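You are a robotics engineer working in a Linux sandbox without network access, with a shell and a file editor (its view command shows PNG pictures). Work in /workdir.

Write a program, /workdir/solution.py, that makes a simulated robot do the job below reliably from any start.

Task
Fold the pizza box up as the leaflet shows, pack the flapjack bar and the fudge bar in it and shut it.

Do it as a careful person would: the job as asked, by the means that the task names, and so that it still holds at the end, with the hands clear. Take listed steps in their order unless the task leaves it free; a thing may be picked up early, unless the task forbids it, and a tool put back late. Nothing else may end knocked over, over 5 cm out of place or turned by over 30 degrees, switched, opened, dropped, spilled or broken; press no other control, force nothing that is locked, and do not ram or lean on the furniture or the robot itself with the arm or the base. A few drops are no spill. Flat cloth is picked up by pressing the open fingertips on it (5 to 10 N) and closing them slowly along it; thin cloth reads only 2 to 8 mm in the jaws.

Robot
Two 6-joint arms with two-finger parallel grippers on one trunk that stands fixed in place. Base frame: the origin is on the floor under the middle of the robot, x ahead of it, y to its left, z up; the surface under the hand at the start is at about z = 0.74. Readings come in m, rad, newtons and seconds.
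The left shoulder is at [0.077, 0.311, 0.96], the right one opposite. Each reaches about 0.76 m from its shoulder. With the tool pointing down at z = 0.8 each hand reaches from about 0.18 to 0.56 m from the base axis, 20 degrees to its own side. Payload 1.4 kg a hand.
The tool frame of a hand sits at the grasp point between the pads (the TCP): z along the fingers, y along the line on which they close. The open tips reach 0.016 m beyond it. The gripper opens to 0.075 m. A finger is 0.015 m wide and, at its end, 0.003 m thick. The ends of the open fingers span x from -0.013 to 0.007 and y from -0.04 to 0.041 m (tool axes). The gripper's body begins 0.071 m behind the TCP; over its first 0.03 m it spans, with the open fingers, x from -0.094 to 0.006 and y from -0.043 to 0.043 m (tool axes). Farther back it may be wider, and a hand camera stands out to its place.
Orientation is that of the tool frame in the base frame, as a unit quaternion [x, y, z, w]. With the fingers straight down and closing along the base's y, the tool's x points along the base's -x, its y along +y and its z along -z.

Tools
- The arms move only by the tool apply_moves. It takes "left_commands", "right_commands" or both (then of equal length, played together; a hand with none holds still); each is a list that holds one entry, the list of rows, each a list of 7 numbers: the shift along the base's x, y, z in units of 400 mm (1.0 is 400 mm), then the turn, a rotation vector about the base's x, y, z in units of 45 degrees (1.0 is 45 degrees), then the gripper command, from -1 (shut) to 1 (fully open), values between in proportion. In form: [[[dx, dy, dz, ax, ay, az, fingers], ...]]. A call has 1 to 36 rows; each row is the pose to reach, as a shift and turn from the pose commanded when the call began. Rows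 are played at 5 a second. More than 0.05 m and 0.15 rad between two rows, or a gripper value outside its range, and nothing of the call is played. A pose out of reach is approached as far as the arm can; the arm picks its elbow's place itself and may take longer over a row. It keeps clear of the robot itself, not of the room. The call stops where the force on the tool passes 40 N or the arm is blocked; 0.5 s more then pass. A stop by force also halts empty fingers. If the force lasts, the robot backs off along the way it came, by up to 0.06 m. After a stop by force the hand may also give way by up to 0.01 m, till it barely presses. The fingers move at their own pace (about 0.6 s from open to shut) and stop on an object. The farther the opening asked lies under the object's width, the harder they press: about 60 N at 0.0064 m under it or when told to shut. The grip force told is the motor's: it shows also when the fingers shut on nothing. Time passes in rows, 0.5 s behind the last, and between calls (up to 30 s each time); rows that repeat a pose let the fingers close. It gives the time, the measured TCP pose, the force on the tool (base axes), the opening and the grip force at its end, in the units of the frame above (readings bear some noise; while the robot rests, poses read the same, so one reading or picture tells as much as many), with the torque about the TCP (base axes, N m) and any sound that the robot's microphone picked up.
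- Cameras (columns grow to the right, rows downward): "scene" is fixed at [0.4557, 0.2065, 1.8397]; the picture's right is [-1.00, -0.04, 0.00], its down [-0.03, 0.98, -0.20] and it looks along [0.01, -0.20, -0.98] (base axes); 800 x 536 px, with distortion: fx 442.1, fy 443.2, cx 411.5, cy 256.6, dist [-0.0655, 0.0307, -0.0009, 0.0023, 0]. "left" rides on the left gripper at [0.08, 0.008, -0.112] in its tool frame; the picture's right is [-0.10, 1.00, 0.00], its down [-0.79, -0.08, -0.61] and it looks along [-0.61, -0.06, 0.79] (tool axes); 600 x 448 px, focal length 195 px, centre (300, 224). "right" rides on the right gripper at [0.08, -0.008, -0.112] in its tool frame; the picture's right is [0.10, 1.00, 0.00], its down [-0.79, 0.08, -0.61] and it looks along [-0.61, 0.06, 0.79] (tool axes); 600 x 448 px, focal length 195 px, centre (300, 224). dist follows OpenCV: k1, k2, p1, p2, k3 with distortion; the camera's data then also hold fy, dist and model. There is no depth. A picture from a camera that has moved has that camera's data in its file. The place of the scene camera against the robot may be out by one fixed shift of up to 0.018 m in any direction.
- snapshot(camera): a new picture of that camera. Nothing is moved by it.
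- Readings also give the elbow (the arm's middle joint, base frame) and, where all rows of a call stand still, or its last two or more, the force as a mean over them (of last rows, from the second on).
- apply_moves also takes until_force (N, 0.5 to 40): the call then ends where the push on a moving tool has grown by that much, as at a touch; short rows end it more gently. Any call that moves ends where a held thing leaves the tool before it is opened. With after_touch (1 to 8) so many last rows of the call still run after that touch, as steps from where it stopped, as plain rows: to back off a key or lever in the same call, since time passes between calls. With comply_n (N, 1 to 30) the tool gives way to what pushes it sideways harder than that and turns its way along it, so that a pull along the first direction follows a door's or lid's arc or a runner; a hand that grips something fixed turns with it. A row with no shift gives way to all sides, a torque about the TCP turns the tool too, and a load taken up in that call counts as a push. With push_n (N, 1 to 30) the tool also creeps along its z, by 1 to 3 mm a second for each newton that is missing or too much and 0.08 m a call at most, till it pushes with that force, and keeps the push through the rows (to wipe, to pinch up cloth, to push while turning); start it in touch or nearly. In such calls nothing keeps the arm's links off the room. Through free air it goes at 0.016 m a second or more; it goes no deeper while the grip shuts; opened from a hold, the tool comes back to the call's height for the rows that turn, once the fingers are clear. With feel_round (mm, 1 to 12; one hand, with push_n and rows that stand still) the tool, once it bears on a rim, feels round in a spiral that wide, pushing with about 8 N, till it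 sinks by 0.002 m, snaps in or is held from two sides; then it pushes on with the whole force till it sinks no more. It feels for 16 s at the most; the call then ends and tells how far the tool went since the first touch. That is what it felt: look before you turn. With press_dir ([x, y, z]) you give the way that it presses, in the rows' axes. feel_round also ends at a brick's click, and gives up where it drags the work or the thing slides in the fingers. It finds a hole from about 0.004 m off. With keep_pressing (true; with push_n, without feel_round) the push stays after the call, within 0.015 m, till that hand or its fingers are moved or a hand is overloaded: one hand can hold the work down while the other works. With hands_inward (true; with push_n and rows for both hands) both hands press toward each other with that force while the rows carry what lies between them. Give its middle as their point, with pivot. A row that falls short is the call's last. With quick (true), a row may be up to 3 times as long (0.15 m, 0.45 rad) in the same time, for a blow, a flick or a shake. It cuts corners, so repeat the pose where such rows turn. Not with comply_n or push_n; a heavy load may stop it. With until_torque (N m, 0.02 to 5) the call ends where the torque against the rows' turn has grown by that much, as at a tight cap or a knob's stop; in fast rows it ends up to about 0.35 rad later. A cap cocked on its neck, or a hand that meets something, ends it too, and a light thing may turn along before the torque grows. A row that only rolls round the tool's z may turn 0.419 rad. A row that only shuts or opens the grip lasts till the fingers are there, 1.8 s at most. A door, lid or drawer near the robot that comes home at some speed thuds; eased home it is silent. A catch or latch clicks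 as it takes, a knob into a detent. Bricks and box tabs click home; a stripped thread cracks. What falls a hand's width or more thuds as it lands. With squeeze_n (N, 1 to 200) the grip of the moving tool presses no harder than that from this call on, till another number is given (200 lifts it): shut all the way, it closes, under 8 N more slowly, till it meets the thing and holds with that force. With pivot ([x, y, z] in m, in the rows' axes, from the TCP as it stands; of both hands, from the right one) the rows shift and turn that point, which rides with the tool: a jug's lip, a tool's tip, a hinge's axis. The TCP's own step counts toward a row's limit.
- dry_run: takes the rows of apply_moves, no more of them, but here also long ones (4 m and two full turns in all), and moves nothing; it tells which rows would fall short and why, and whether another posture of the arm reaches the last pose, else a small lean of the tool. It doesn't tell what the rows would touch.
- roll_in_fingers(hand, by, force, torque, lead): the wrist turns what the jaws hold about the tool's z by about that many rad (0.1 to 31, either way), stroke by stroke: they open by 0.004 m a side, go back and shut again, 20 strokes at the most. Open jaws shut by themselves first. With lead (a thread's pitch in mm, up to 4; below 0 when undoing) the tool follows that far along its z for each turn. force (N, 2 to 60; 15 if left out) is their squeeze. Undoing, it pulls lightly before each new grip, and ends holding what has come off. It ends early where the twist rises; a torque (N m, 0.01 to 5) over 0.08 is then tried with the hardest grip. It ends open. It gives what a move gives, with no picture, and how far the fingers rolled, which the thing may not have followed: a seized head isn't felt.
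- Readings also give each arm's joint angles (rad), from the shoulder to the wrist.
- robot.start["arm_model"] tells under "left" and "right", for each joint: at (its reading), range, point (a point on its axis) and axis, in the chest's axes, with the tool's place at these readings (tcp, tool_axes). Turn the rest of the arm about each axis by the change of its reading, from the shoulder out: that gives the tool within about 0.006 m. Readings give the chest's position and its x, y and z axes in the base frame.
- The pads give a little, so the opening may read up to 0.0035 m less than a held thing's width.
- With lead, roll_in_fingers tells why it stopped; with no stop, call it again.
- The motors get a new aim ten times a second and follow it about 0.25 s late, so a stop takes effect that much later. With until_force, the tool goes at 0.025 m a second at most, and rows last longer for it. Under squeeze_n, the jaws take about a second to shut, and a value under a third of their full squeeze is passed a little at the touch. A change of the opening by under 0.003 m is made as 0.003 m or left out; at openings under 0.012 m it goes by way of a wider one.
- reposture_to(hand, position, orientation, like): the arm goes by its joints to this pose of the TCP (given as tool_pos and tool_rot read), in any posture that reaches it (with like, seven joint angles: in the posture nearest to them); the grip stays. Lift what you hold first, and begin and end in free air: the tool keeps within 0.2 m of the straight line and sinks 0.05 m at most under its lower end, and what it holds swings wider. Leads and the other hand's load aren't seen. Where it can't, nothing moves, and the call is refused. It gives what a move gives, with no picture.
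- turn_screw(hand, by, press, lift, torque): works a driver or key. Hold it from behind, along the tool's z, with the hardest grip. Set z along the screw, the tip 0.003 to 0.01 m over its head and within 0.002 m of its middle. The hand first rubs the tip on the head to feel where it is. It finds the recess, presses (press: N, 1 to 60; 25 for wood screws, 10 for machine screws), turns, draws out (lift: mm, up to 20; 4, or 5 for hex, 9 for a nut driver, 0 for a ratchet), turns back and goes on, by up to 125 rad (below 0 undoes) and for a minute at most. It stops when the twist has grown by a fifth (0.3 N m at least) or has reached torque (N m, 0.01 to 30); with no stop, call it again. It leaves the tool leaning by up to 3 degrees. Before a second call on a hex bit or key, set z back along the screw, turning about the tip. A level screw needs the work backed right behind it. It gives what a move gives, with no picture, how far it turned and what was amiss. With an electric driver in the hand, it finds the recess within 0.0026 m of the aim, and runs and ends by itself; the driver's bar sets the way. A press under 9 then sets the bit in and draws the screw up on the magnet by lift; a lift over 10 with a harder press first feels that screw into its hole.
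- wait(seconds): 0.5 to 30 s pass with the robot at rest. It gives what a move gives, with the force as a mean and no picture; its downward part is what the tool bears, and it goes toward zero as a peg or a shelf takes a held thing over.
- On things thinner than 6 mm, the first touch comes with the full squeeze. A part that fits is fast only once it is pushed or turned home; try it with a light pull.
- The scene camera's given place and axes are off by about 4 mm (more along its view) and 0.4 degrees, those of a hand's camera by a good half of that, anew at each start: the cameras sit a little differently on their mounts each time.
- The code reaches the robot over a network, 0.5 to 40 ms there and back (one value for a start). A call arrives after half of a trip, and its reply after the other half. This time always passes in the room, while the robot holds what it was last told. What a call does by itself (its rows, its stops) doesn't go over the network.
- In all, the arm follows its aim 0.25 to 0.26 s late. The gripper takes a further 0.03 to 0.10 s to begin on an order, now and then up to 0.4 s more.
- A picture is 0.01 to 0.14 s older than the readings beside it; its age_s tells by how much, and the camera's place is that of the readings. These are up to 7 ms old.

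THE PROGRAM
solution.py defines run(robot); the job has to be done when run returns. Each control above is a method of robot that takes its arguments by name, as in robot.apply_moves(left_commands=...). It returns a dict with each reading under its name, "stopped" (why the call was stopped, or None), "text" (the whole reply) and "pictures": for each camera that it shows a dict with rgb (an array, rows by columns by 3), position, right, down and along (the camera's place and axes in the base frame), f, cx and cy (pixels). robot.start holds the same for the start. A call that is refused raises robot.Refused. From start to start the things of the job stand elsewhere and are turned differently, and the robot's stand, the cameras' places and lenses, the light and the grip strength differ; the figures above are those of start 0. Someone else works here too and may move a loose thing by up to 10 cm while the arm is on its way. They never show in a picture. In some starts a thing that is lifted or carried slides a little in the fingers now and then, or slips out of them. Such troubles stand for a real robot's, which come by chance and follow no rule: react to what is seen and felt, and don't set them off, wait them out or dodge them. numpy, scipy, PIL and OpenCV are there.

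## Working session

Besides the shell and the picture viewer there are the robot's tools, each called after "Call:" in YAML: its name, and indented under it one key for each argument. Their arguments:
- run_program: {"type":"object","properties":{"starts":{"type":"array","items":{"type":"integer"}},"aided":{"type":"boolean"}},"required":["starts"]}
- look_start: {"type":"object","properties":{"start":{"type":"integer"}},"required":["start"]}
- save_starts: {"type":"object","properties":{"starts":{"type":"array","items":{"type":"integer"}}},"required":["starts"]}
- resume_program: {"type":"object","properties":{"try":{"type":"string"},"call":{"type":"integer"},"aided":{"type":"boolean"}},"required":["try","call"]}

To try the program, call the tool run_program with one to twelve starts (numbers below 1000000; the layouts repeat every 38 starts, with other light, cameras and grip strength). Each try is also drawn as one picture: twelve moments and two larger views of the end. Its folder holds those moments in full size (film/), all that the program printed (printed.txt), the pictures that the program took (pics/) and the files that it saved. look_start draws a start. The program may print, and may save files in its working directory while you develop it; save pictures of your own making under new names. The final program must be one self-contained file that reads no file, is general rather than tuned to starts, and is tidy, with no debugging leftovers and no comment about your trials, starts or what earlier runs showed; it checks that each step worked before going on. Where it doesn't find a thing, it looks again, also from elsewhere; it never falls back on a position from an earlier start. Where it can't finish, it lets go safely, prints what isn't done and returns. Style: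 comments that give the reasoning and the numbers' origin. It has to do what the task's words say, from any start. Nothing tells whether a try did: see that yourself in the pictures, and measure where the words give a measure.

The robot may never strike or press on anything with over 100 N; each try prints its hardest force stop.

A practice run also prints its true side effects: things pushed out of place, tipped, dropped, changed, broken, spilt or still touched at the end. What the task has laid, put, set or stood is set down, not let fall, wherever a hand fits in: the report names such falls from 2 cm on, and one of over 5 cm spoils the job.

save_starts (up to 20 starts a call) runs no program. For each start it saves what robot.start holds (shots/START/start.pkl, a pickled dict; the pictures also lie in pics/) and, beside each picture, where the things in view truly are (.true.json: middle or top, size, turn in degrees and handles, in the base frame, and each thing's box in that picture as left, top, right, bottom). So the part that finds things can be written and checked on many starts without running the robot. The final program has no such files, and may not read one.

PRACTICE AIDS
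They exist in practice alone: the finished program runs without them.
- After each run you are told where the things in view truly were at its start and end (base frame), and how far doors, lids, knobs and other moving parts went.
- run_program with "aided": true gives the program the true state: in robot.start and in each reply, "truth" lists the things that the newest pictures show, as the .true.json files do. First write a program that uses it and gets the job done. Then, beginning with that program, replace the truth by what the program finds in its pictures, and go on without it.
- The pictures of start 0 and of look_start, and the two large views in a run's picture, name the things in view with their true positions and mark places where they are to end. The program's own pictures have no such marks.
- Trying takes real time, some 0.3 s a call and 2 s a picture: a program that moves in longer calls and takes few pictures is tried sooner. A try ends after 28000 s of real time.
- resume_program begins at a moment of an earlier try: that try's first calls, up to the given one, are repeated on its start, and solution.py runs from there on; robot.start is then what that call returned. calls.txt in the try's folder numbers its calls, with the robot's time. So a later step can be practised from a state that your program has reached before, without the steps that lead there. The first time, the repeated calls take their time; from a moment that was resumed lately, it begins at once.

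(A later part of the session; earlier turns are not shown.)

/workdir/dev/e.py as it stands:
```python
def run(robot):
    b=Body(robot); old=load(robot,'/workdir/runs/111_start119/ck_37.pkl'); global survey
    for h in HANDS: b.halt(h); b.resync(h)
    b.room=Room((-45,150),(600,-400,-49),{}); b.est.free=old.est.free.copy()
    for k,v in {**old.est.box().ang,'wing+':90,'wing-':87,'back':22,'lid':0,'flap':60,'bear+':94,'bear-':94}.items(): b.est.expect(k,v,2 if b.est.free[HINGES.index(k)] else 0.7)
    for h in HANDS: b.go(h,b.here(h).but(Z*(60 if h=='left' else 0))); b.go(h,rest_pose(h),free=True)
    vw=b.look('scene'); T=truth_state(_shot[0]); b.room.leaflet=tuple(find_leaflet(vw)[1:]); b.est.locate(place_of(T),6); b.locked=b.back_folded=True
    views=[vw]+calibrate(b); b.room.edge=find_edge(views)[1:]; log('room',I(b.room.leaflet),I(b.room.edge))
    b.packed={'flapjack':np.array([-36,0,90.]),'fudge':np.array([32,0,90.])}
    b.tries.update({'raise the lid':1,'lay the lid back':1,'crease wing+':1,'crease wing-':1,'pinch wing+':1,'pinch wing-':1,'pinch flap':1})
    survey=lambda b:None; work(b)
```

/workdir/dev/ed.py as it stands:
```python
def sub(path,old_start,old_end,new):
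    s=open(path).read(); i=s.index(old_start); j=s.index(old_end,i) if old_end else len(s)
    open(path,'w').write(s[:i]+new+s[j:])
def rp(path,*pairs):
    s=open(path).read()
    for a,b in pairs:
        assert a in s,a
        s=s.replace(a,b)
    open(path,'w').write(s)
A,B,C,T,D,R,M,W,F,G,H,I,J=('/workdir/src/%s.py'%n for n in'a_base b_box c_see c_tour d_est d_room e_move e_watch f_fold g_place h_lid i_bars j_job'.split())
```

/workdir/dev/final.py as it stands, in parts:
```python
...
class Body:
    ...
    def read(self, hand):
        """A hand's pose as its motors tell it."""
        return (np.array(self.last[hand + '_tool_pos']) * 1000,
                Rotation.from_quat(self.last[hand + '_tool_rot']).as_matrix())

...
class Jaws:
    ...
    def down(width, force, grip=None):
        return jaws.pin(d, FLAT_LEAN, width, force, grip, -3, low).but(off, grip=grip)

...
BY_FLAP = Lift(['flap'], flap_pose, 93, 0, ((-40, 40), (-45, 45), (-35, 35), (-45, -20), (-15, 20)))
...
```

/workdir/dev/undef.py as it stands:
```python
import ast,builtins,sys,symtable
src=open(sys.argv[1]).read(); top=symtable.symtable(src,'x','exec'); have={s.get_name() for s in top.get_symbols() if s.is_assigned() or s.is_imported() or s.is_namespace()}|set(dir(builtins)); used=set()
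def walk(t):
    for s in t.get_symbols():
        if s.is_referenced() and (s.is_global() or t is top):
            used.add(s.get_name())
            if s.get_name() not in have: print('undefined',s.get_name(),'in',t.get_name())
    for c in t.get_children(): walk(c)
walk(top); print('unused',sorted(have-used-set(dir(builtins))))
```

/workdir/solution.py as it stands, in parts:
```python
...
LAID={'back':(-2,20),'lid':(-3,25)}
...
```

```bash
cd /workdir; cat src/j_job.py; diff -r dev/src_114 src; cat dev/tidy.py | head -120
```

```text
# ---------------------------------------------------------------- the job
# plan(body, state, draws) gives (worth, ...); do(body, plan) carries it out; a plan worth less than `good` asks for a better place; `unease` ranks the places.
Step=namedtuple('Step','name plan do good unease')
def deed(name,do,*what): return Step(name,lambda b,st,draws:(0,),lambda b,plan:do(b,*what),0,None)
def pinching(verb,name,least,most,good,unease):
    return Step(verb+name,lambda b,st,draws:plan_pinch(b,st,name,draws),lambda b,plan:fold_flap(b,name,plan,least,most),good,unease)
def scooping(verb,name,unease,goal,force,seconds):
    return Step(verb+name,lambda b,st,draws:plan_scoop(b,st,name,goal,draws),lambda b,plan:scoop(b,name,plan,goal,force,seconds),6,unease)
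def sweeping(verb,name,unease,goal,seconds):
    return Step(verb+name,lambda b,st,draws:plan_ear(b,st,name,goal,draws),lambda b,plan:fold_ear(b,name,plan,goal,seconds),5,unease)
def lifting(name,lift,good,unease): return Step(name,lambda b,st,draws:plan_raise(b,st,lift,draws),lambda b,plan:raise_lid(b,plan,lift),good,unease)
RAISING=lifting('raise the lid',BY_WING,4,FOR_LID)
def lacks(b,verb,name,aim,least):
    """Whether a crease is short of its angle. The aim is eased by 2 degrees with each go, down to what will just do."""
    return b.est.box().ang[name]<max(aim-2*b.tries[verb+name],least)
def tray_step(b,st):
    """Pictures 2 to 5 of the leaflet: side walls, ears, front wall, inner wall."""
    a=st.ang
    if not handles(st):
        for n in sorted(b.room.bars,key=lambda n:-b.room.bars[n][1]):
            if n not in b.cleared and b.tries['clear away the '+n]<4: return deed('clear away the '+n,clear_bar,n)
        return pinching('pinch ',max(SIDES,key=lambda n:plan_pinch(b,st,n)[0]+a[n]-3*b.tries['pinch '+n]),66,145,0,FOR_TRAY)
    straight=[n for n in SIDES if max(a['fear'+n[-1]],a['bear'+n[-1]])<30]
    for n in straight:
        if lacks(b,'pinch ',n,66,55): return pinching('pinch ',n,66,145,6,FOR_TRAY)
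    for n in straight:
        if lacks(b,'crease ',n,83,76): return scooping('crease ',n,FOR_TRAY,147,24,4)
    for n in EARS:
        if lacks(b,'turn ',n,*((84,74) if n[0]=='b' else (76,70))): return sweeping('turn ',n,FOR_TRAY,*((160,4) if n[0]=='b' else (142,2)))
    if a['front']+bend(st,'inner')<21: return pinching('lift ','inner',21,70,3,FOR_TRAY)
    for n in SIDES:
        if not wedged(st) and lacks(b,'true ',n,84,79): return scooping('true ',n,FOR_TRAY,102,0,1)
    return Step('roll the front',plan_roll,roll_over,6,FOR_TRAY)
def lid_step(b,st):
    """Pictures 6 and 7 of the leaflet: the back wall, then the lid's wings and its flap."""
    if b.tries['lay the lid back']<(4 if lid_height(st)>16 else b.back_folded): return Step('lay the lid back',plan_lay,lay_lid,3,FOR_BACK)
    for n in EARS[:2]:
        if lacks(b,'true ',n,88,82): return sweeping('true ',n,FOR_TRAY,166,4)
    if not b.back_folded and b.tries['lift the flap']+b.tries['fold the back']<5:
        if lacks(b,'lift the ','flap',16,10): return Step('lift the flap',plan_handle,lambda b,plan:fold_flap(b,'flap',plan,16,50),3,FOR_BACK)
        return lifting('fold the back',BY_FLAP,0,FOR_BACK)
    for n in WINGS:
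        if lacks(b,'pinch ',n,66,55): return pinching('pinch ',n,66,145,6,FOR_WINGS)
    for n in WINGS:
        if lacks(b,'crease ',n,89,83): return scooping('crease ',n,FOR_WINGS,158,0,5)
    if lacks(b,'pinch ','flap',48,40): return pinching('pinch ','flap',48,102,6,FOR_LID)
    return RAISING
def mend_step(b,st):
    """A wing that leans out comes down on its side wall and stops the lid. The more often the lid has failed to shut, the less of a lean is let pass."""
    n=min(WINGS,key=st.ang.get); failures=b.tries['shut the lid']
    if not failures or st.ang[n]>min(82+failures,86) or lid_angle(st)>130 or b.tries['mend '+n]>=min(failures,3): return None
    if lid_height(st)>45 and b.tries['open the lid']<failures: return Step('open the lid',plan_lay,lay_lid,3,FOR_BACK)
    return Step('mend '+n,lambda b,st,draws:plan_mend(b,st,n,draws),lambda b,plan:mend_wing(b,n,plan),6,FOR_WINGS)
def next_step(b):
    """The first thing that is still to be done."""
    st=b.est.box()
    if not b.locked: return tray_step(b,st)
    mend=mend_step(b,st)
    if mend: return mend
    if not b.tries['raise the lid'] or lid_angle(st)<11: return RAISING if b.packed else lid_step(b,st)
    for n in BARS:
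        if n not in b.room.bars and n not in b.packed: return deed('find the '+n,seek_bar,n)
        if n not in b.packed: return deed('pack the '+n,pack_bar,n)
    if lid_angle(st)<178 or st.ang['flap']<80: return Step('shut the lid',plan_shut,shut_lid,6,FOR_LID)
    if not b.checked: return deed('check the lid',check_lid)
def find_room(b,step,now):
    """Slide the box to where the step's plan is worth more than `now`. False if there is no such place, or if that has been tried often enough."""
    b.tries['shift for '+step.name]+=1; place=find_place(b,b.est.box(),step,now) if b.tries['shift for '+step.name]<=4 else None
    if place is not None: shift_box(b,place)
    return place is not None
def take_step(b,step):
    """Plan the step and do it. The box is moved first if that gives the hands more room, if it has crept up to the leaflet, or if the step has twice been broken off here."""
    st=b.est.box(); plan=step.plan(b,st,100); shifts=b.tries['shift for '+step.name]
    if -40<plan[0]<step.good: plan=max(plan,step.plan(b,st,220),key=lambda f:f[0])
    barred=step.unease and (b.setbacks[step.name]>=2 or shifts<2 and to_leaflet(b,st)<5)
    if barred or plan[0]<step.good and shifts<2:
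        log(step.name,'only %.0f'%plan[0],'leaflet %.0f'%to_leaflet(b,st)); b.setbacks[step.name]=0
        if find_room(b,step,min(plan[0],step.good)-7 if barred else plan[0]): return
    b.tries[step.name]+=1; told(b,step,plan)
    if plan[0]<-14: raise Stuck('there is no room for it')
    b.setbacks[step.name]+=1; step.do(b,plan); b.setbacks[step.name]=0
def do_job(b):
    survey(b); lost=False; troubles=0
    while troubles<25:
        try:
            if lost: lost=False; refind(b)
            if b.outcomes: take_stock(b)
            step=next_step(b)
            if step is None or b.tries[step.name]>=8: break
            take_step(b,step)
        except(Stuck,b.robot.Refused) as why: log('STUCK',why); troubles+=1; lost=isinstance(why,Lost); come_clear(b)
    return next_step(b)
def stand_back(b):
    come_clear(b)
    for h in HANDS:
        with suppress(Stuck):
            if b.room: b.play({h:b.route(h,rest_pose(h))[1]},squeeze_n=200)
def run(robot):
    b=Body(robot); work(b)
def work(b):
    try:
        step=do_job(b); astray=', '.join(n for n in EARS+WINGS if b.est.box().ang[n]<50)
        news=f'Not done: "{step.name}" and the steps after it.' if step else f'The box is shut, but this is not folded in: {astray}.' if astray else 'The box is folded, packed and shut.'
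    except(Stuck,b.robot.Refused,np.linalg.LinAlgError) as why: news=f'The job is not done: {why}.'
    stand_back(b); print(news)
    if b.tries['raise the lid'] and not b.back_folded: print('Out of order: the back wall went up only after the wings had been folded.')
diff -r dev/src_114/h_lid.py src/h_lid.py
3a4,7
> def tray_patch(b):
>     """Where the tray is held down: on its floor, or on its rim once bars lie there."""
>     return RIM if b.packed else FLOOR
> LAID={'back':(-2,20),'lid':(-3,25)}
12c16
<         return score,[h]+how,keys(h,*how),FLOOR
---
>         return score,[h]+how,keys(h,*how),tray_patch(b)
18c22
<     b.outcomes=({'back':(-2,10),'lid':(-6,4)},{'back':(8,now+5),'lid':(-8,8)})
---
>     b.outcomes=(LAID,) if b.packed else ({'back':(-2,10),'lid':(-6,4)},{'back':(8,now+5),'lid':(-8,8)})
20a25,31
> def plan_mend(b,st,name,draws=100): return plan_scoop(b,with_angles(st,raised(0)),name,162,draws)
> def mend_wing(b,name,plan):
>     """Crease a wing once more. A lid that has been swung over no longer lies flat by itself, but does while the other hand pins it down."""
>     _,(h,*_),hold=plan; take_hold(b,h,hold); expect_lid(b,(0,0),2)
>     try: scoop(b,name,plan,162,0,5)
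>     finally: b.outcomes=({**LAID,name:(74,102)},)
>     let_go(b,OTHER[h])
48c59
<         return value,[h,name]+how,keys(name,h,*how),FLOOR
---
>         return value,[h,name]+how,keys(name,h,*how),tray_patch(b)
118c129
<     b.outcomes=b.doubts=AJAR; b.checked=False
---
>     b.outcomes=[{**o,**dict.fromkeys(WINGS,(74,102))} for o in AJAR]; b.doubts=AJAR; b.checked=False
diff -r dev/src_114/j_job.py src/j_job.py
11a12
> RAISING=lifting('raise the lid',BY_WING,4,FOR_LID)
46c47,53
<     return lifting('raise the lid',BY_WING,4,FOR_LID)
---
>     return RAISING
> def mend_step(b,st):
>     """A wing that leans out comes down on its side wall and stops the lid. The more often the lid has failed to shut, the less of a lean is let pass."""
>     n=min(WINGS,key=st.ang.get); failures=b.tries['shut the lid']
>     if not failures or st.ang[n]>min(82+failures,86) or lid_angle(st)>130 or b.tries['mend '+n]>=min(failures,3): return None
>     if lid_height(st)>45 and b.tries['open the lid']<failures: return Step('open the lid',plan_lay,lay_lid,3,FOR_BACK)
>     return Step('mend '+n,lambda b,st,draws:plan_mend(b,st,n,draws),lambda b,plan:mend_wing(b,n,plan),6,FOR_WINGS)
51c58,60
<     if not b.tries['raise the lid'] or lid_angle(st)<11: return lid_step(b,st)
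---
>     mend=mend_step(b,st)
>     if mend: return mend
>     if not b.tries['raise the lid'] or lid_angle(st)<11: return RAISING if b.packed else lid_step(b,st)
"""Builds the final file from src/*.py and the notes."""
import ast,glob,io,re,sys,textwrap,tokenize,builtins
W=120
src=''.join(open(f).read() for f in sorted(glob.glob('/workdir/src/[a-y]_*.py')))
src=src.replace("    b=Body(robot); work(b)\ndef work(b):\n","    b=Body(robot)\n").replace("; b.err_t=b.last['time_s']","")
tree=ast.parse(src); FN=(ast.FunctionDef,ast.ClassDef); BLOCKS=('body','orelse','finalbody')
def stmts(n): return sorted((x for x in ast.walk(n) if isinstance(x,ast.stmt) and x is not n),key=lambda x:(x.lineno,x.col_offset))
ALL=stmts(tree)
for x in ALL: x.notes=[]
for t in tokenize.generate_tokens(io.StringIO(src).readline):
    if t.type==tokenize.COMMENT:
        x=next(x for x in ALL if x.lineno>t.start[0]); c=t.string[1:].strip(); x.notes.append('## '+c.lstrip('- ') if c.startswith('---') else c)
def debug(x): return isinstance(x,ast.Expr) and isinstance(x.value,ast.Call) and getattr(x.value.func,'id','') in('log','rep','record','tell','told')
for n in ast.walk(tree):
    for f in BLOCKS:
        B=getattr(n,f,None)
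        if isinstance(B,list) and B:
            B[:]=[x for x in B if not debug(x)]; assert B,ast.unparse(n)
ALL=stmts(tree); scopes={'module':tree}
for x in tree.body:
    if isinstance(x,FN): scopes[x.name]=x
    if isinstance(x,ast.ClassDef): scopes.update({x.name+'.'+y.name:y for y in x.body if isinstance(y,FN)})
squash=lambda t:re.sub(r'[\s()]','',t)
class Src(ast._Unparser):
    def visit_Constant(s,n):
        if isinstance(n.value,float): s.write(re.sub(r'e-0','e-',repr(n.value)) if abs(n.value)<1e5 else '%g'%n.value if 0 else '1e6')
        elif isinstance(n.value,str) and '\\' in n.value: s.write("r'%s'"%n.value)
        else: super().visit_Constant(n)
    def visit_Call(s,n):
        if len(n.args)==1 and not n.keywords and isinstance(n.args[0],ast.GeneratorExp): s.set_precedence(ast._Precedence.ATOM,n.func); s.traverse(n.func); s.traverse(n.args[0])
        else: super().visit_Call(n)
    def visit_BoolOp(s,n):
        p=s.boolop_precedence[s.boolops[n.op.__class__.__name__]]
        with s.require_parens(p,n):
            for i,v in enumerate(n.values):
                if i: s.write(' %s '%s.boolops[n.op.__class__.__name__])
                s.set_precedence(p.next().next() if isinstance(v,ast.BoolOp) else p.next(),v); s.traverse(v)
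    def visit_UnaryOp(s,n):
        if not isinstance(n.op,ast.Not): return super().visit_UnaryOp(n)
        with s.require_parens(ast._Precedence.NOT,n): s.write('not '); s.set_precedence(ast._Precedence.NOT,n.operand); s.traverse(n.operand)
    def visit_GeneratorExp(s,n): s.set_precedence(ast._Precedence.TEST,n.elt); super().visit_GeneratorExp(n)
def code(n,bare=False):
    t=Src().visit(n); return t[1:-1] if bare and isinstance(n,ast.Tuple) and len(n.elts)>1 else t
maps={}; doc={}; cur=None
for line in ''.join(open(f).read() for f in sorted(glob.glob('/workdir/dev/notes*.txt'))).splitlines():
    if line.startswith('== '): cur,*m=line[3:].split(); assert cur in scopes,cur; maps.setdefault(cur,{}).update(x.split('=') for x in m)
    elif line.startswith('@ '):
        key,*text=line[2:].split(' || '); pool=tree.body if cur=='module' else stmts(scopes[cur]); x=next((x for x in pool if squash(code(x)).startswith(squash(key))),None)
        if x is None: print('no anchor',cur,key); continue
        x.notes=[c for c in x.notes if c.startswith('## ')]+text
    elif line.strip(): doc.setdefault(cur,[]).append('' if line=='|' else line)
for k,v in doc.items():
    n=scopes[k]
    if ast.get_docstring(n): del n.body[0]
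    e=ast.Expr(ast.Constant('\n'.join(v))); e.notes=[]; n.body.insert(0,e)
# ---- names
GLOBAL=dict(Pt='Pose',bil='sample',pix='project',cam_of='camera_of',sym='symmetric',SAMP='RIM_SAMPLES',POLY='OUTLINES',ANC='MOVED_BY',NB='BOX_SIZE',RFLAT='RIDGE_FLAT',_bear='_back_ear',SHUT='SHUT_BALLS')
ATTR=dict(est='belief',ang='angles',c='centre',h='hand',cmd='sent',fric='friction',err='error',sat='saturation',val='value',lum='light',pic='picture',px='pixels',jac='jacobian',w='width',f='force')
LOCAL=dict(st='box',h='hand',g='mate',vw='view',pt='pose',pts='poses',J='jaws',kw='options',rng='reach',sil='outer',idx='panel',ppm='vote',im='image',pic='picture',w='width',ang='angles',est='belief',err='error',deg='degrees')
KEYS=dict(w='width',f='force')
def names(n):
    for x in ast.walk(n):
        if isinstance(x,ast.Name): yield x,'id',not isinstance(x.ctx,ast.Load)
        elif isinstance(x,ast.arg): yield x,'arg',True
        elif isinstance(x,(*FN,ast.ExceptHandler)) and x is not n and x.name: yield x,'name',True
TOP={x.name for x in tree.body if isinstance(x,FN)}|{getattr(y,f) for x in tree.body if not isinstance(x,FN) for y,f,b in names(x) if b}
for key,n in scopes.items():
    if not isinstance(n,ast.FunctionDef): continue
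    L=list(names(n)); used={getattr(x,f) for x,f,_ in L}; bound={getattr(x,f) for x,f,b in L if b}; m=dict(LOCAL)
    if '.' in key: m['s']='self'
    if key=='run' or any(isinstance(x,ast.arguments) and x.args and x.args[0].arg=='b' for x in ast.walk(n)): m['b']='body'
    if key in('Pt.__init__','Pt.but','Jaws.pose'): m['f']='force'
    if 'pose' in used: m['pt']='aim'
    if 'poses' in used: m['pts']='way_points'
    if 'options' in used: m['kw']='extra'
    m.update(maps.get(key,{})); m={a:z for a,z in m.items() if a in bound and a!=z}
    for a,z in list(m.items()):
        if z in used and z not in m or list(m.values()).count(z)>1: print('clash',key,a,z); del m[a]
    assert not bound&set(GLOBAL),key
    loaded={x.id for x,f,b in L if not b}
    for x,f,b in L:
        a=getattr(x,f)
        if f=='id' and b and a not in loaded and a!='_' and not any(isinstance(y,ast.AugAssign) and y.target is x for y in ast.walk(n)): setattr(x,f,'_')
        elif a in m: setattr(x,f,m[a])
    if '-v' in sys.argv:
        hide={m.get(a,a) for a in bound}&(TOP|set(dir(builtins)))-{'_','X','Y','Z'}
        if hide: print('shadows',key,hide)
for x in ast.walk(tree):
    if isinstance(x,ast.Name): x.id=GLOBAL.get(x.id,x.id)
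    elif isinstance(x,ast.Attribute) and getattr(x.value,'id','') not in('np','cv2'): x.attr=ATTR.get(x.attr,x.attr)
    elif isinstance(x,ast.keyword): x.arg=KEYS.get(x.arg,x.arg)
    elif isinstance(x,FN): x.name=GLOBAL.get(x.name,x.name) if x in tree.body else ATTR.get(x.name,x.name) if x.name in('px','jac') else x.name
# ---- layout
RANK=[(r' (?=for )',0),(r'(?<=,) ',1),(r'(?<=:) ',2),(r' (?=(if|else) )',3),(r' (?=or )',4),(r' (?=and )',5),(r' (?=(<|>|<=|>=|==|!=|in|not in|is) )',6),(r' (?=[|&] )',7),(r' (?=[+-] )',8),(r' (?=[*/@%] )',9)]
def scan(t):
    "text with strings and bracket contents blanked, and the top-level bracket groups"
    out=[]; groups=[]; d=0; q=None
    for i,c in enumerate(t):
        if q: out.append('_'); q=None if c==q else q
        elif c in'\'"': q=c; out.append('_')
        elif c in'([{':
            if not d: a=i
            d+=1; out.append('_')
        elif c in')]}':
            d-=1; out.append('_')
            if not d: groups.append((a,i))
        else: out.append('_' if d else c)
    m=re.sub(r'(?<=lambda )[^:]*|(?<=for ).*? in ',lambda k:'_'*len(k.group()),''.join(out)); return m,groups
def cuts(t):
    m,_=scan(t)
    for pat,r in RANK:
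        c=[k.start() for k in re.finditer(pat,m)]
        if r==0 and c: c=sorted(c+[k.start() for k in re.finditer(r' (?=if )',m) if k.start()>c[0]])
        if c: return c
    return []
def lay(t,col,base,tail=0,free=True):
    "lines of t starting at column col; later lines carry their own indent"
    if col+len(t)+tail<=W: return [t]
    c=cuts(t) if free else []
    if c:
```

```bash
cd /workdir; grep -n -i -B1 -A3 "lay_lid\|shut_lid\|lid_step\|next_step\|FLOOR\|AJAR\|tray_patch" dev/notes1.txt dev/notes2.txt | head -150; grep -n "def follow" -A22 src/e_move.py src/e_watch.py src/f_fold.py | head -60
```

```text
dev/notes1.txt-3-|
dev/notes1.txt:4:The box is modelled as flat panels on hinges. Every picture is fitted with that model, which gives the box's place and the angle of each crease, and also the errors of the arms and cameras. next_step() reads from this belief what is still to be done, so a fold that has sprung back or a thing that has been moved is dealt with like any other state. Each step is planned afresh for both arms, and the box is slid elsewhere when they lack room.
dev/notes1.txt-5-|
dev/notes1.txt-6-Units: mm, N and seconds; degrees for creases and headings, radians for joints. The box's own axes are u toward its front wall, v to the left of that, and z up. Short names: p a point, R a rotation whose columns are axes, P an array of points, q joint angles (in the picture code: pixels).
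dev/notes1.txt-7-|
--
dev/notes1.txt-11-@ TIP= || The outer corner of the fingertips in the tool's axes, 16 mm beyond the TCP, and the full opening.
dev/notes1.txt:12:@ THICK= || ## the blank || All lengths of the card are those of this blank, from crease to crease, with the middle of its floor as origin.
dev/notes1.txt-13-@ PANELS={ || Each panel: its parent, a point of its crease, the direction away from the parent, and its outline when flat. 'top' is the narrow strip between the front wall and the inner wall, 'flap' the tongue of the lid.
dev/notes1.txt-14-@ for_end, || The panels that come in pairs, at +v and -v: side walls, their front ears and back ears, and the lid's wings.
dev/notes1.txt-15-@ ANC= || ## seeing the box || Which creases move which panel.
--
dev/notes1.txt-43-@ FOR_TRAY, || The tray is best worked on between the arms. The lid reaches 360 mm further, so for the later steps it is the flap, the wings or the hinge that have to lie in good reach.
dev/notes1.txt:44:@ FLOOR= || The patch of the floor on which the holding hand is clear of the ears and the front wall.
dev/notes1.txt-45-@ BY_FLAP= || By the flap the lid is overdrawn by 3 degrees, as its own crease gives a little. The flap's pose takes: place along it, pitch, pivot, and first and last lean.
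dev/notes1.txt-46-@ BY_WING= || The wing's pose takes: distance from the lid's crease, and first and last lean. The lid is let back to where it rests, some 25 degrees up, which leaves room for the fingers behind it and for the bars above it.
dev/notes1.txt-47-@ TUCK_RISE= || With the lid this far above level, the flap's edge swings clear over the front wall.
dev/notes1.txt:48:@ AJAR= || The states in which a lid that didn't stay shut may be found: half open, nearly shut, fallen back, and fallen back with its own crease folded.
dev/notes1.txt-49-@ LID_STATES= || The angles (back, lid, flap) that are told apart at the end; the first is the shut box.
dev/notes1.txt-50-@ LYING= || The panels that lie flat, and that a hand at a bar may come as near as it comes to the table.
dev/notes1.txt-51-@ BALANCED= || A bar that is taken within this distance of its middle doesn't swing in the light grip.
--
dev/notes1.txt-81-== State
dev/notes1.txt:82:The box: the middle of its floor, its axes, and the angle of each crease.
dev/notes1.txt-83-== outline
dev/notes1.txt-84-The points of the card's edges that show in this view: place, pixel, direction and outward normal in the picture, panel, whether the background is not card, and vote.
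dev/notes1.txt-85-@ H=hits( || Leave out what another panel hides.
--
dev/notes1.txt-107-== colours
dev/notes1.txt:108:The masks of the green table, the wooden floor, the two wrappers, and white paper.
dev/notes1.txt-109-== from_above
dev/notes1.txt-110-The image as a map of the level plane at height z.
dev/notes1.txt-111-== stencil
--
dev/notes2.txt-34-== scoop L=length
dev/notes2.txt:35:@ ears= || A side wall that is pressed far over bends its ears back against the floor.
dev/notes2.txt-36-@ ifgoal>free: || Beyond 130 degrees the push turns downward. With `force` it is raised step by step until the fingertip is down.
dev/notes2.txt-37-@ b.wait(seconds) || Card creeps, so a fold that is held for some seconds keeps more.
dev/notes2.txt-38-== ear_touch su=end sv=flank
--
dev/notes2.txt-73-@ forplaceinplaces || Places that are much alike aren't planned twice, and the way there must be no tighter than the box stands now.
dev/notes2.txt:74:== lay_lid
dev/notes2.txt-75-@ b.go(h,*(lay_pose(st,h,a,*how)forainnp.linspace || If it rose again after an earlier go, it is held down for longer.
dev/notes2.txt-76-== raised
dev/notes2.txt-77-The angles of the back wall and the lid for this total. The wall stops at the ears; `fold` is what the lid's crease has already.
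dev/notes2.txt-78-== plan_lay
dev/notes2.txt:79:The best pose for pushing the lid back down, and a hold on the floor for the other hand.
dev/notes2.txt-80-== plan_raise
dev/notes2.txt:81:The best grip for raising the lid, and a hold on the floor for the other hand.
dev/notes2.txt-82-== raise_lid
dev/notes2.txt-83-@ b.go(h,shut,shut,shut,shut || 8 N holds the card and still lets it pivot. Jaws that close to under half of its thickness have lost it.
dev/notes2.txt-84-== lid_height
--
dev/notes2.txt-89-The best pose for turning the flap in, beside the arm that is on the lid.
dev/notes2.txt:90:== shut_lid K=jaws
dev/notes2.txt-91-@ forain(40,70,110 || The holding hand leaves the rim just before the lid comes down on it.
dev/notes2.txt-92-@ try:tuck_flap || Whatever comes of the tuck, the hand backs off along the lid's arc, so that a lid that springs up isn't caught on it.
dev/notes2.txt-93-== tuck_flap
--
dev/notes2.txt-108-@ forsqueezein || Under about 5 N the wrapper slides out of the pads, and a bar cracks somewhere beyond 30 N. 11 N keeps well clear of both; a weak gripper gets a little more.
dev/notes2.txt:109:@ withsuppress(Stuck) || The grip is checked after every stretch. Over the box a last picture corrects the aim, and the bar is let go only when it rests on the floor.
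dev/notes2.txt-110-@ ifheld()andb.here(h) || Still in the air with the bar: go back the way it came and set it down.
dev/notes2.txt-111-@ vw=b.look(h) || See where the bar really lies.
dev/notes2.txt-112-== clear_bar
--
dev/notes2.txt-132-@ forninSIDES:ifnotwedged || Turning the ears bends the side walls out again, and the front wall needs them upright.
dev/notes2.txt:133:== lid_step n=name
dev/notes2.txt-134-@ ifb.tries['laythelidback'] || A flap can only be pinched against the table, so the lid is laid back for that once the back wall has been folded.
dev/notes2.txt-135-@ ifnotb.back_folded || The flat lid has nothing to grip it by; the edge of its flap is lifted just enough for that.
dev/notes2.txt-136-@ forninWINGS:iflacks(b,'crease || The wings have to be square to pass inside the side walls.
dev/notes2.txt-137-@ iflacks(b,'pinch','flap' || The flap is left short of square, so that it springs against the front wall and keeps the lid shut.
dev/notes2.txt:138:== next_step n=name
dev/notes2.txt-139-The first thing that is still to be done, or None.
dev/notes2.txt-140-== take_step
dev/notes2.txt-141-@ if-40<plan[0] || A near miss may be the random search's fault, so it is searched again more thoroughly.
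src/f_fold.py:155:def follow(b,h,pts,shift=None,step=9,most=25,**kw):
src/f_fold.py-156-    """Go through the poses, aiming off by `shift`; return the shift that also makes up for the error now left."""
src/f_fold.py-157-    shift=np.zeros(3) if shift is None else shift
src/f_fold.py-158-    b.go(h,*(p.but(shift,grip=p.grip) for p in pts),step=step,again=1,carry_on=True,**kw); err=pts[-1].point()-b.here(h).point(pts[-1].at); b.err=err; b.err_t=b.last['time_s']
src/f_fold.py-159-    shift=shift+0.9*err; return shift*min(1,most/np.linalg.norm(shift))
src/f_fold.py-160-def settle(b,h,pt,shift,times=2,**kw):
src/f_fold.py-161-    for _ in range(times):
src/f_fold.py-162-        if np.linalg.norm(b.err)>2.5: shift=follow(b,h,[pt,pt],shift,**kw)
src/f_fold.py-163-    return shift
src/f_fold.py-164-# ---------------------------------------------------------------- folding a flap with two hands
src/f_fold.py-165-def scoop_pose(J,L,angle,start,lean,gap=0,force=(0,0),w=34):
src/f_fold.py-166-    """The outer pad behind a flap that stood at `start`: the flap's edge bears on the pad until the flap is the steeper of the two, then the fingertip bears on the flap. `force` is (toward the crease, round it)."""
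src/f_fold.py-167-    face=max(angle,90+lean); overlap=np.interp(angle,[35,80],[min(L*np.sin(np.radians(start))+THICK/2,14),14])
src/f_fold.py-168-    tip=arc(L,angle)-arc(overlap,face)+arc(THICK/2*np.cos(np.radians(face-angle))+3*ramp(angle,95,150),face-90)
src/f_fold.py-169-    return J.pose(1,tip+[gap,0],lean,w,arc(-force[0],angle)+arc(force[1],angle+90))
src/f_fold.py-170-def plan_scoop(b,st,name,goal,draws=100):
src/f_fold.py-171-    crease,L,span=FLAPS[name]; now=st.ang[name]; cards=[Card(with_angles(st,{name:a})) for a in(now,min(goal,100),goal)]; touch=(name,PANELS[name][0])
src/f_fold.py-172-    def keys(h,sign,along,pitch,lean):
src/f_fold.py-173-        J=Jaws(st,crease,h,sign,along,pitch); first=scoop_pose(J,L,now,now,lean,gap=9)
src/f_fold.py-174-        return [(first.but(Z*45),cards[0],()),(first,cards[0],touch),(scoop_pose(J,L,min(goal,100),now,lean),cards[1],touch),(scoop_pose(J,L,goal,now,lean),cards[2],touch)]
src/f_fold.py-175-    def plan(h,part):
src/f_fold.py-176-        def score(sign,along,pitch,lean): return rate(b,h,keys(h,sign,along,pitch,lean))-0.06*abs(pitch)-0.05*abs(lean+12)-0.2*max(45-now+lean,0)
src/f_fold.py-177-        value,how=search(score,[1,-1],part,(-40,40),(-30,15),draws=draws//2)
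```

```bash
cd /workdir; python3 - <<'E'
exec(open('/workdir/dev/ed.py').read())
rp('/workdir/dev/notes1.txt',("@ BY_FLAP= ||","@ LAID= || The angles at which a lid may come to rest that is laid back after it has once been swung over.\n@ BY_FLAP= ||"))
rp('/workdir/dev/notes2.txt',("and a hold on the floor for the other hand.\n== plan_raise\nThe best grip for raising the lid, and a hold on the floor for the other hand.","and a hold on the tray for the other hand.\n== plan_mend\nThe best pose for creasing a wing again, planned for the lid as it will lie once it is pinned down.\n== plan_raise\nThe best grip for raising the lid, and a hold on the tray for the other hand."),("== next_step n=name","== mend_step n=name\n== next_step n=name"))
E
: > dev/e.py; python3 dev/tidy.py; python3 dev/undef.py dev/final.py; cp dev/final.py solution.py; diff dev/solution_114.py solution.py; wc solution.py; grep -n "open(\|/workdir\|pickle\|truth" solution.py
```

```text
clash inverse h hand
3957 lines 183531 bytes; too long: []
unused ['name', 'run']
2821a2822,2830
> def tray_patch(body):
>     """Where the tray is held down: on its floor, or on its rim once bars lie there."""
>     return RIM if body.packed else FLOOR
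> 
> 
> # The angles at which a lid may come to rest that is laid back after it has once been swung over.
> LAID = {'back': (-2, 20), 'lid': (-3, 25)}
> 
> 
2829c2838
<     """The best pose for pushing the lid back down, and a hold on the floor for the other hand."""
---
>     """The best pose for pushing the lid back down, and a hold on the tray for the other hand."""
2840c2849
<         return score, [hand] + how, keys(hand, *how), FLOOR
---
>         return score, [hand] + how, keys(hand, *how), tray_patch(body)
2854c2863,2864
<     body.outcomes = {'back': (-2, 10), 'lid': (-6, 4)}, {'back': (8, now + 5), 'lid': (-8, 8)}
---
>     body.outcomes = ((LAID,) if body.packed
>                      else ({'back': (-2, 10), 'lid': (-6, 4)}, {'back': (8, now + 5), 'lid': (-8, 8)}))
2861a2872,2890
> def plan_mend(body, box, name, draws=100):
>     """The best pose for creasing a wing again, planned for the lid as it will lie once it is pinned down."""
>     return plan_scoop(body, with_angles(box, raised(0)), name, 162, draws)
> 
> 
> def mend_wing(body, name, plan):
>     """Crease a wing once more. A lid that has been swung over no longer lies flat by itself, but does while the other
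>     hand pins it down.
>     """
>     _, (hand, *_), hold = plan
>     take_hold(body, hand, hold)
>     expect_lid(body, (0, 0), 2)
>     try:
>         scoop(body, name, plan, 162, 0, 5)
>     finally:
>         body.outcomes = ({**LAID, name: (74, 102)},)
>     let_go(body, OTHER[hand])
> 
> 
2909c2938
<     """The best grip for raising the lid, and a hold on the floor for the other hand."""
---
>     """The best grip for raising the lid, and a hold on the tray for the other hand."""
2928c2957
<         return value, [hand, name] + how, keys(name, hand, *how), FLOOR
---
>         return value, [hand, name] + how, keys(name, hand, *how), tray_patch(body)
3103c3132,3133
<     body.outcomes = body.doubts = AJAR
---
>     body.outcomes = [{**o, **dict.fromkeys(WINGS, (74, 102))} for o in AJAR]
>     body.doubts = AJAR
3737a3768,3770
> RAISING = lifting('raise the lid', BY_WING, 4, FOR_LID)
> 
> 
3803c3836,3851
<     return lifting('raise the lid', BY_WING, 4, FOR_LID)
---
>     return RAISING
> 
> 
> def mend_step(body, box):
>     """A wing that leans out comes down on its side wall and stops the lid. The more often the lid has failed to shut,
>     the less of a lean is let pass.
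>     """
>     name = min(WINGS, key=box.angles.get)
>     failures = body.tries['shut the lid']
>     if (not failures or box.angles[name] > min(82 + failures, 86) or lid_angle(box) > 130
>             or body.tries['mend ' + name] >= min(failures, 3)):
>         return None
>     if lid_height(box) > 45 and body.tries['open the lid'] < failures:
>         return Step('open the lid', plan_lay, lay_lid, 3, FOR_BACK)
>     return Step('mend ' + name, lambda body, box, draws: plan_mend(body, box, name, draws),
>                 lambda body, plan: mend_wing(body, name, plan), 6, FOR_WINGS)
3810a3859,3861
>     mend = mend_step(body, box)
>     if mend:
>         return mend
3812c3863
<         return lid_step(body, box)
---
>         return RAISING if body.packed else lid_step(body, box)
  3957  26068 183531 solution.py
```

```bash
cd /workdir; cp solution.py dev/solution_116.py; cp -r src dev/src_116; grep -n "doubts\|outcomes" solution.py | head -50
```

```text
1300:        self.doubts = self.outcomes = ()
1648:        for ranges in (*options, *(d for d in body.doubts if d not in options)):
1705:    """See which of the outcomes (options as for observe) a step has had; look from elsewhere while a crease is unclear.
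1707:    options = body.outcomes or ({},)
1711:    body.outcomes = ()
1724:    target = panel_middle(body.belief.box(), next(iter(body.outcomes[0]), 'base'))
1795:        for ranges in (*(body.outcomes or [{}]), *body.doubts):
2059:        body.outcomes = (spread(now, rest_angle(goal + 25)),)
2060:        body.outcomes = (
2274:    body.outcomes = ({**stood, **{n: (box.angles[n] - 6, box.angles[n] + 6) for n in ears}},
2379:    body.outcomes = ({name: (start - 10, 125),
2523:    body.outcomes = tuple({**dict(zip(('front', 'top', 'inner'), ranges)), **loose} for ranges in UNROLLED)
2547:        body.outcomes = body.outcomes[2:]
2555:            body.outcomes = ({},)
2696:    body.outcomes = ({},)
2726:        body.outcomes = ({},)
2863:    body.outcomes = ((LAID,) if body.packed
2887:        body.outcomes = ({**LAID, name: (74, 102)},)
2983:        body.outcomes = {'back': (5, 45), 'lid': (-5, 5)}, {'back': (-2, 8), name: (40, 100)}
2985:        body.outcomes = ({'back': (-2, 8), 'lid': (-5, 5), name: (12, 45)},
3132:    body.outcomes = [{**o, **dict.fromkeys(WINGS, (74, 102))} for o in AJAR]
3133:    body.doubts = AJAR
3148:    body.doubts = ()
3160:        body.doubts = AJAR
3162:    body.outcomes = ()
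3272:        body.outcomes = dict(zip(LID, ((a - 4, a + 4) for a in LID_STATES[0]))), *AJAR
3277:        body.outcomes = ({n: (a - 9, a + 9) for n, a in zip(LID, angles)},)
3450:        body.outcomes = ({},)
3531:        body.outcomes = ({},)
3699:    body.outcomes = ({},)
3921:            if body.outcomes:
```

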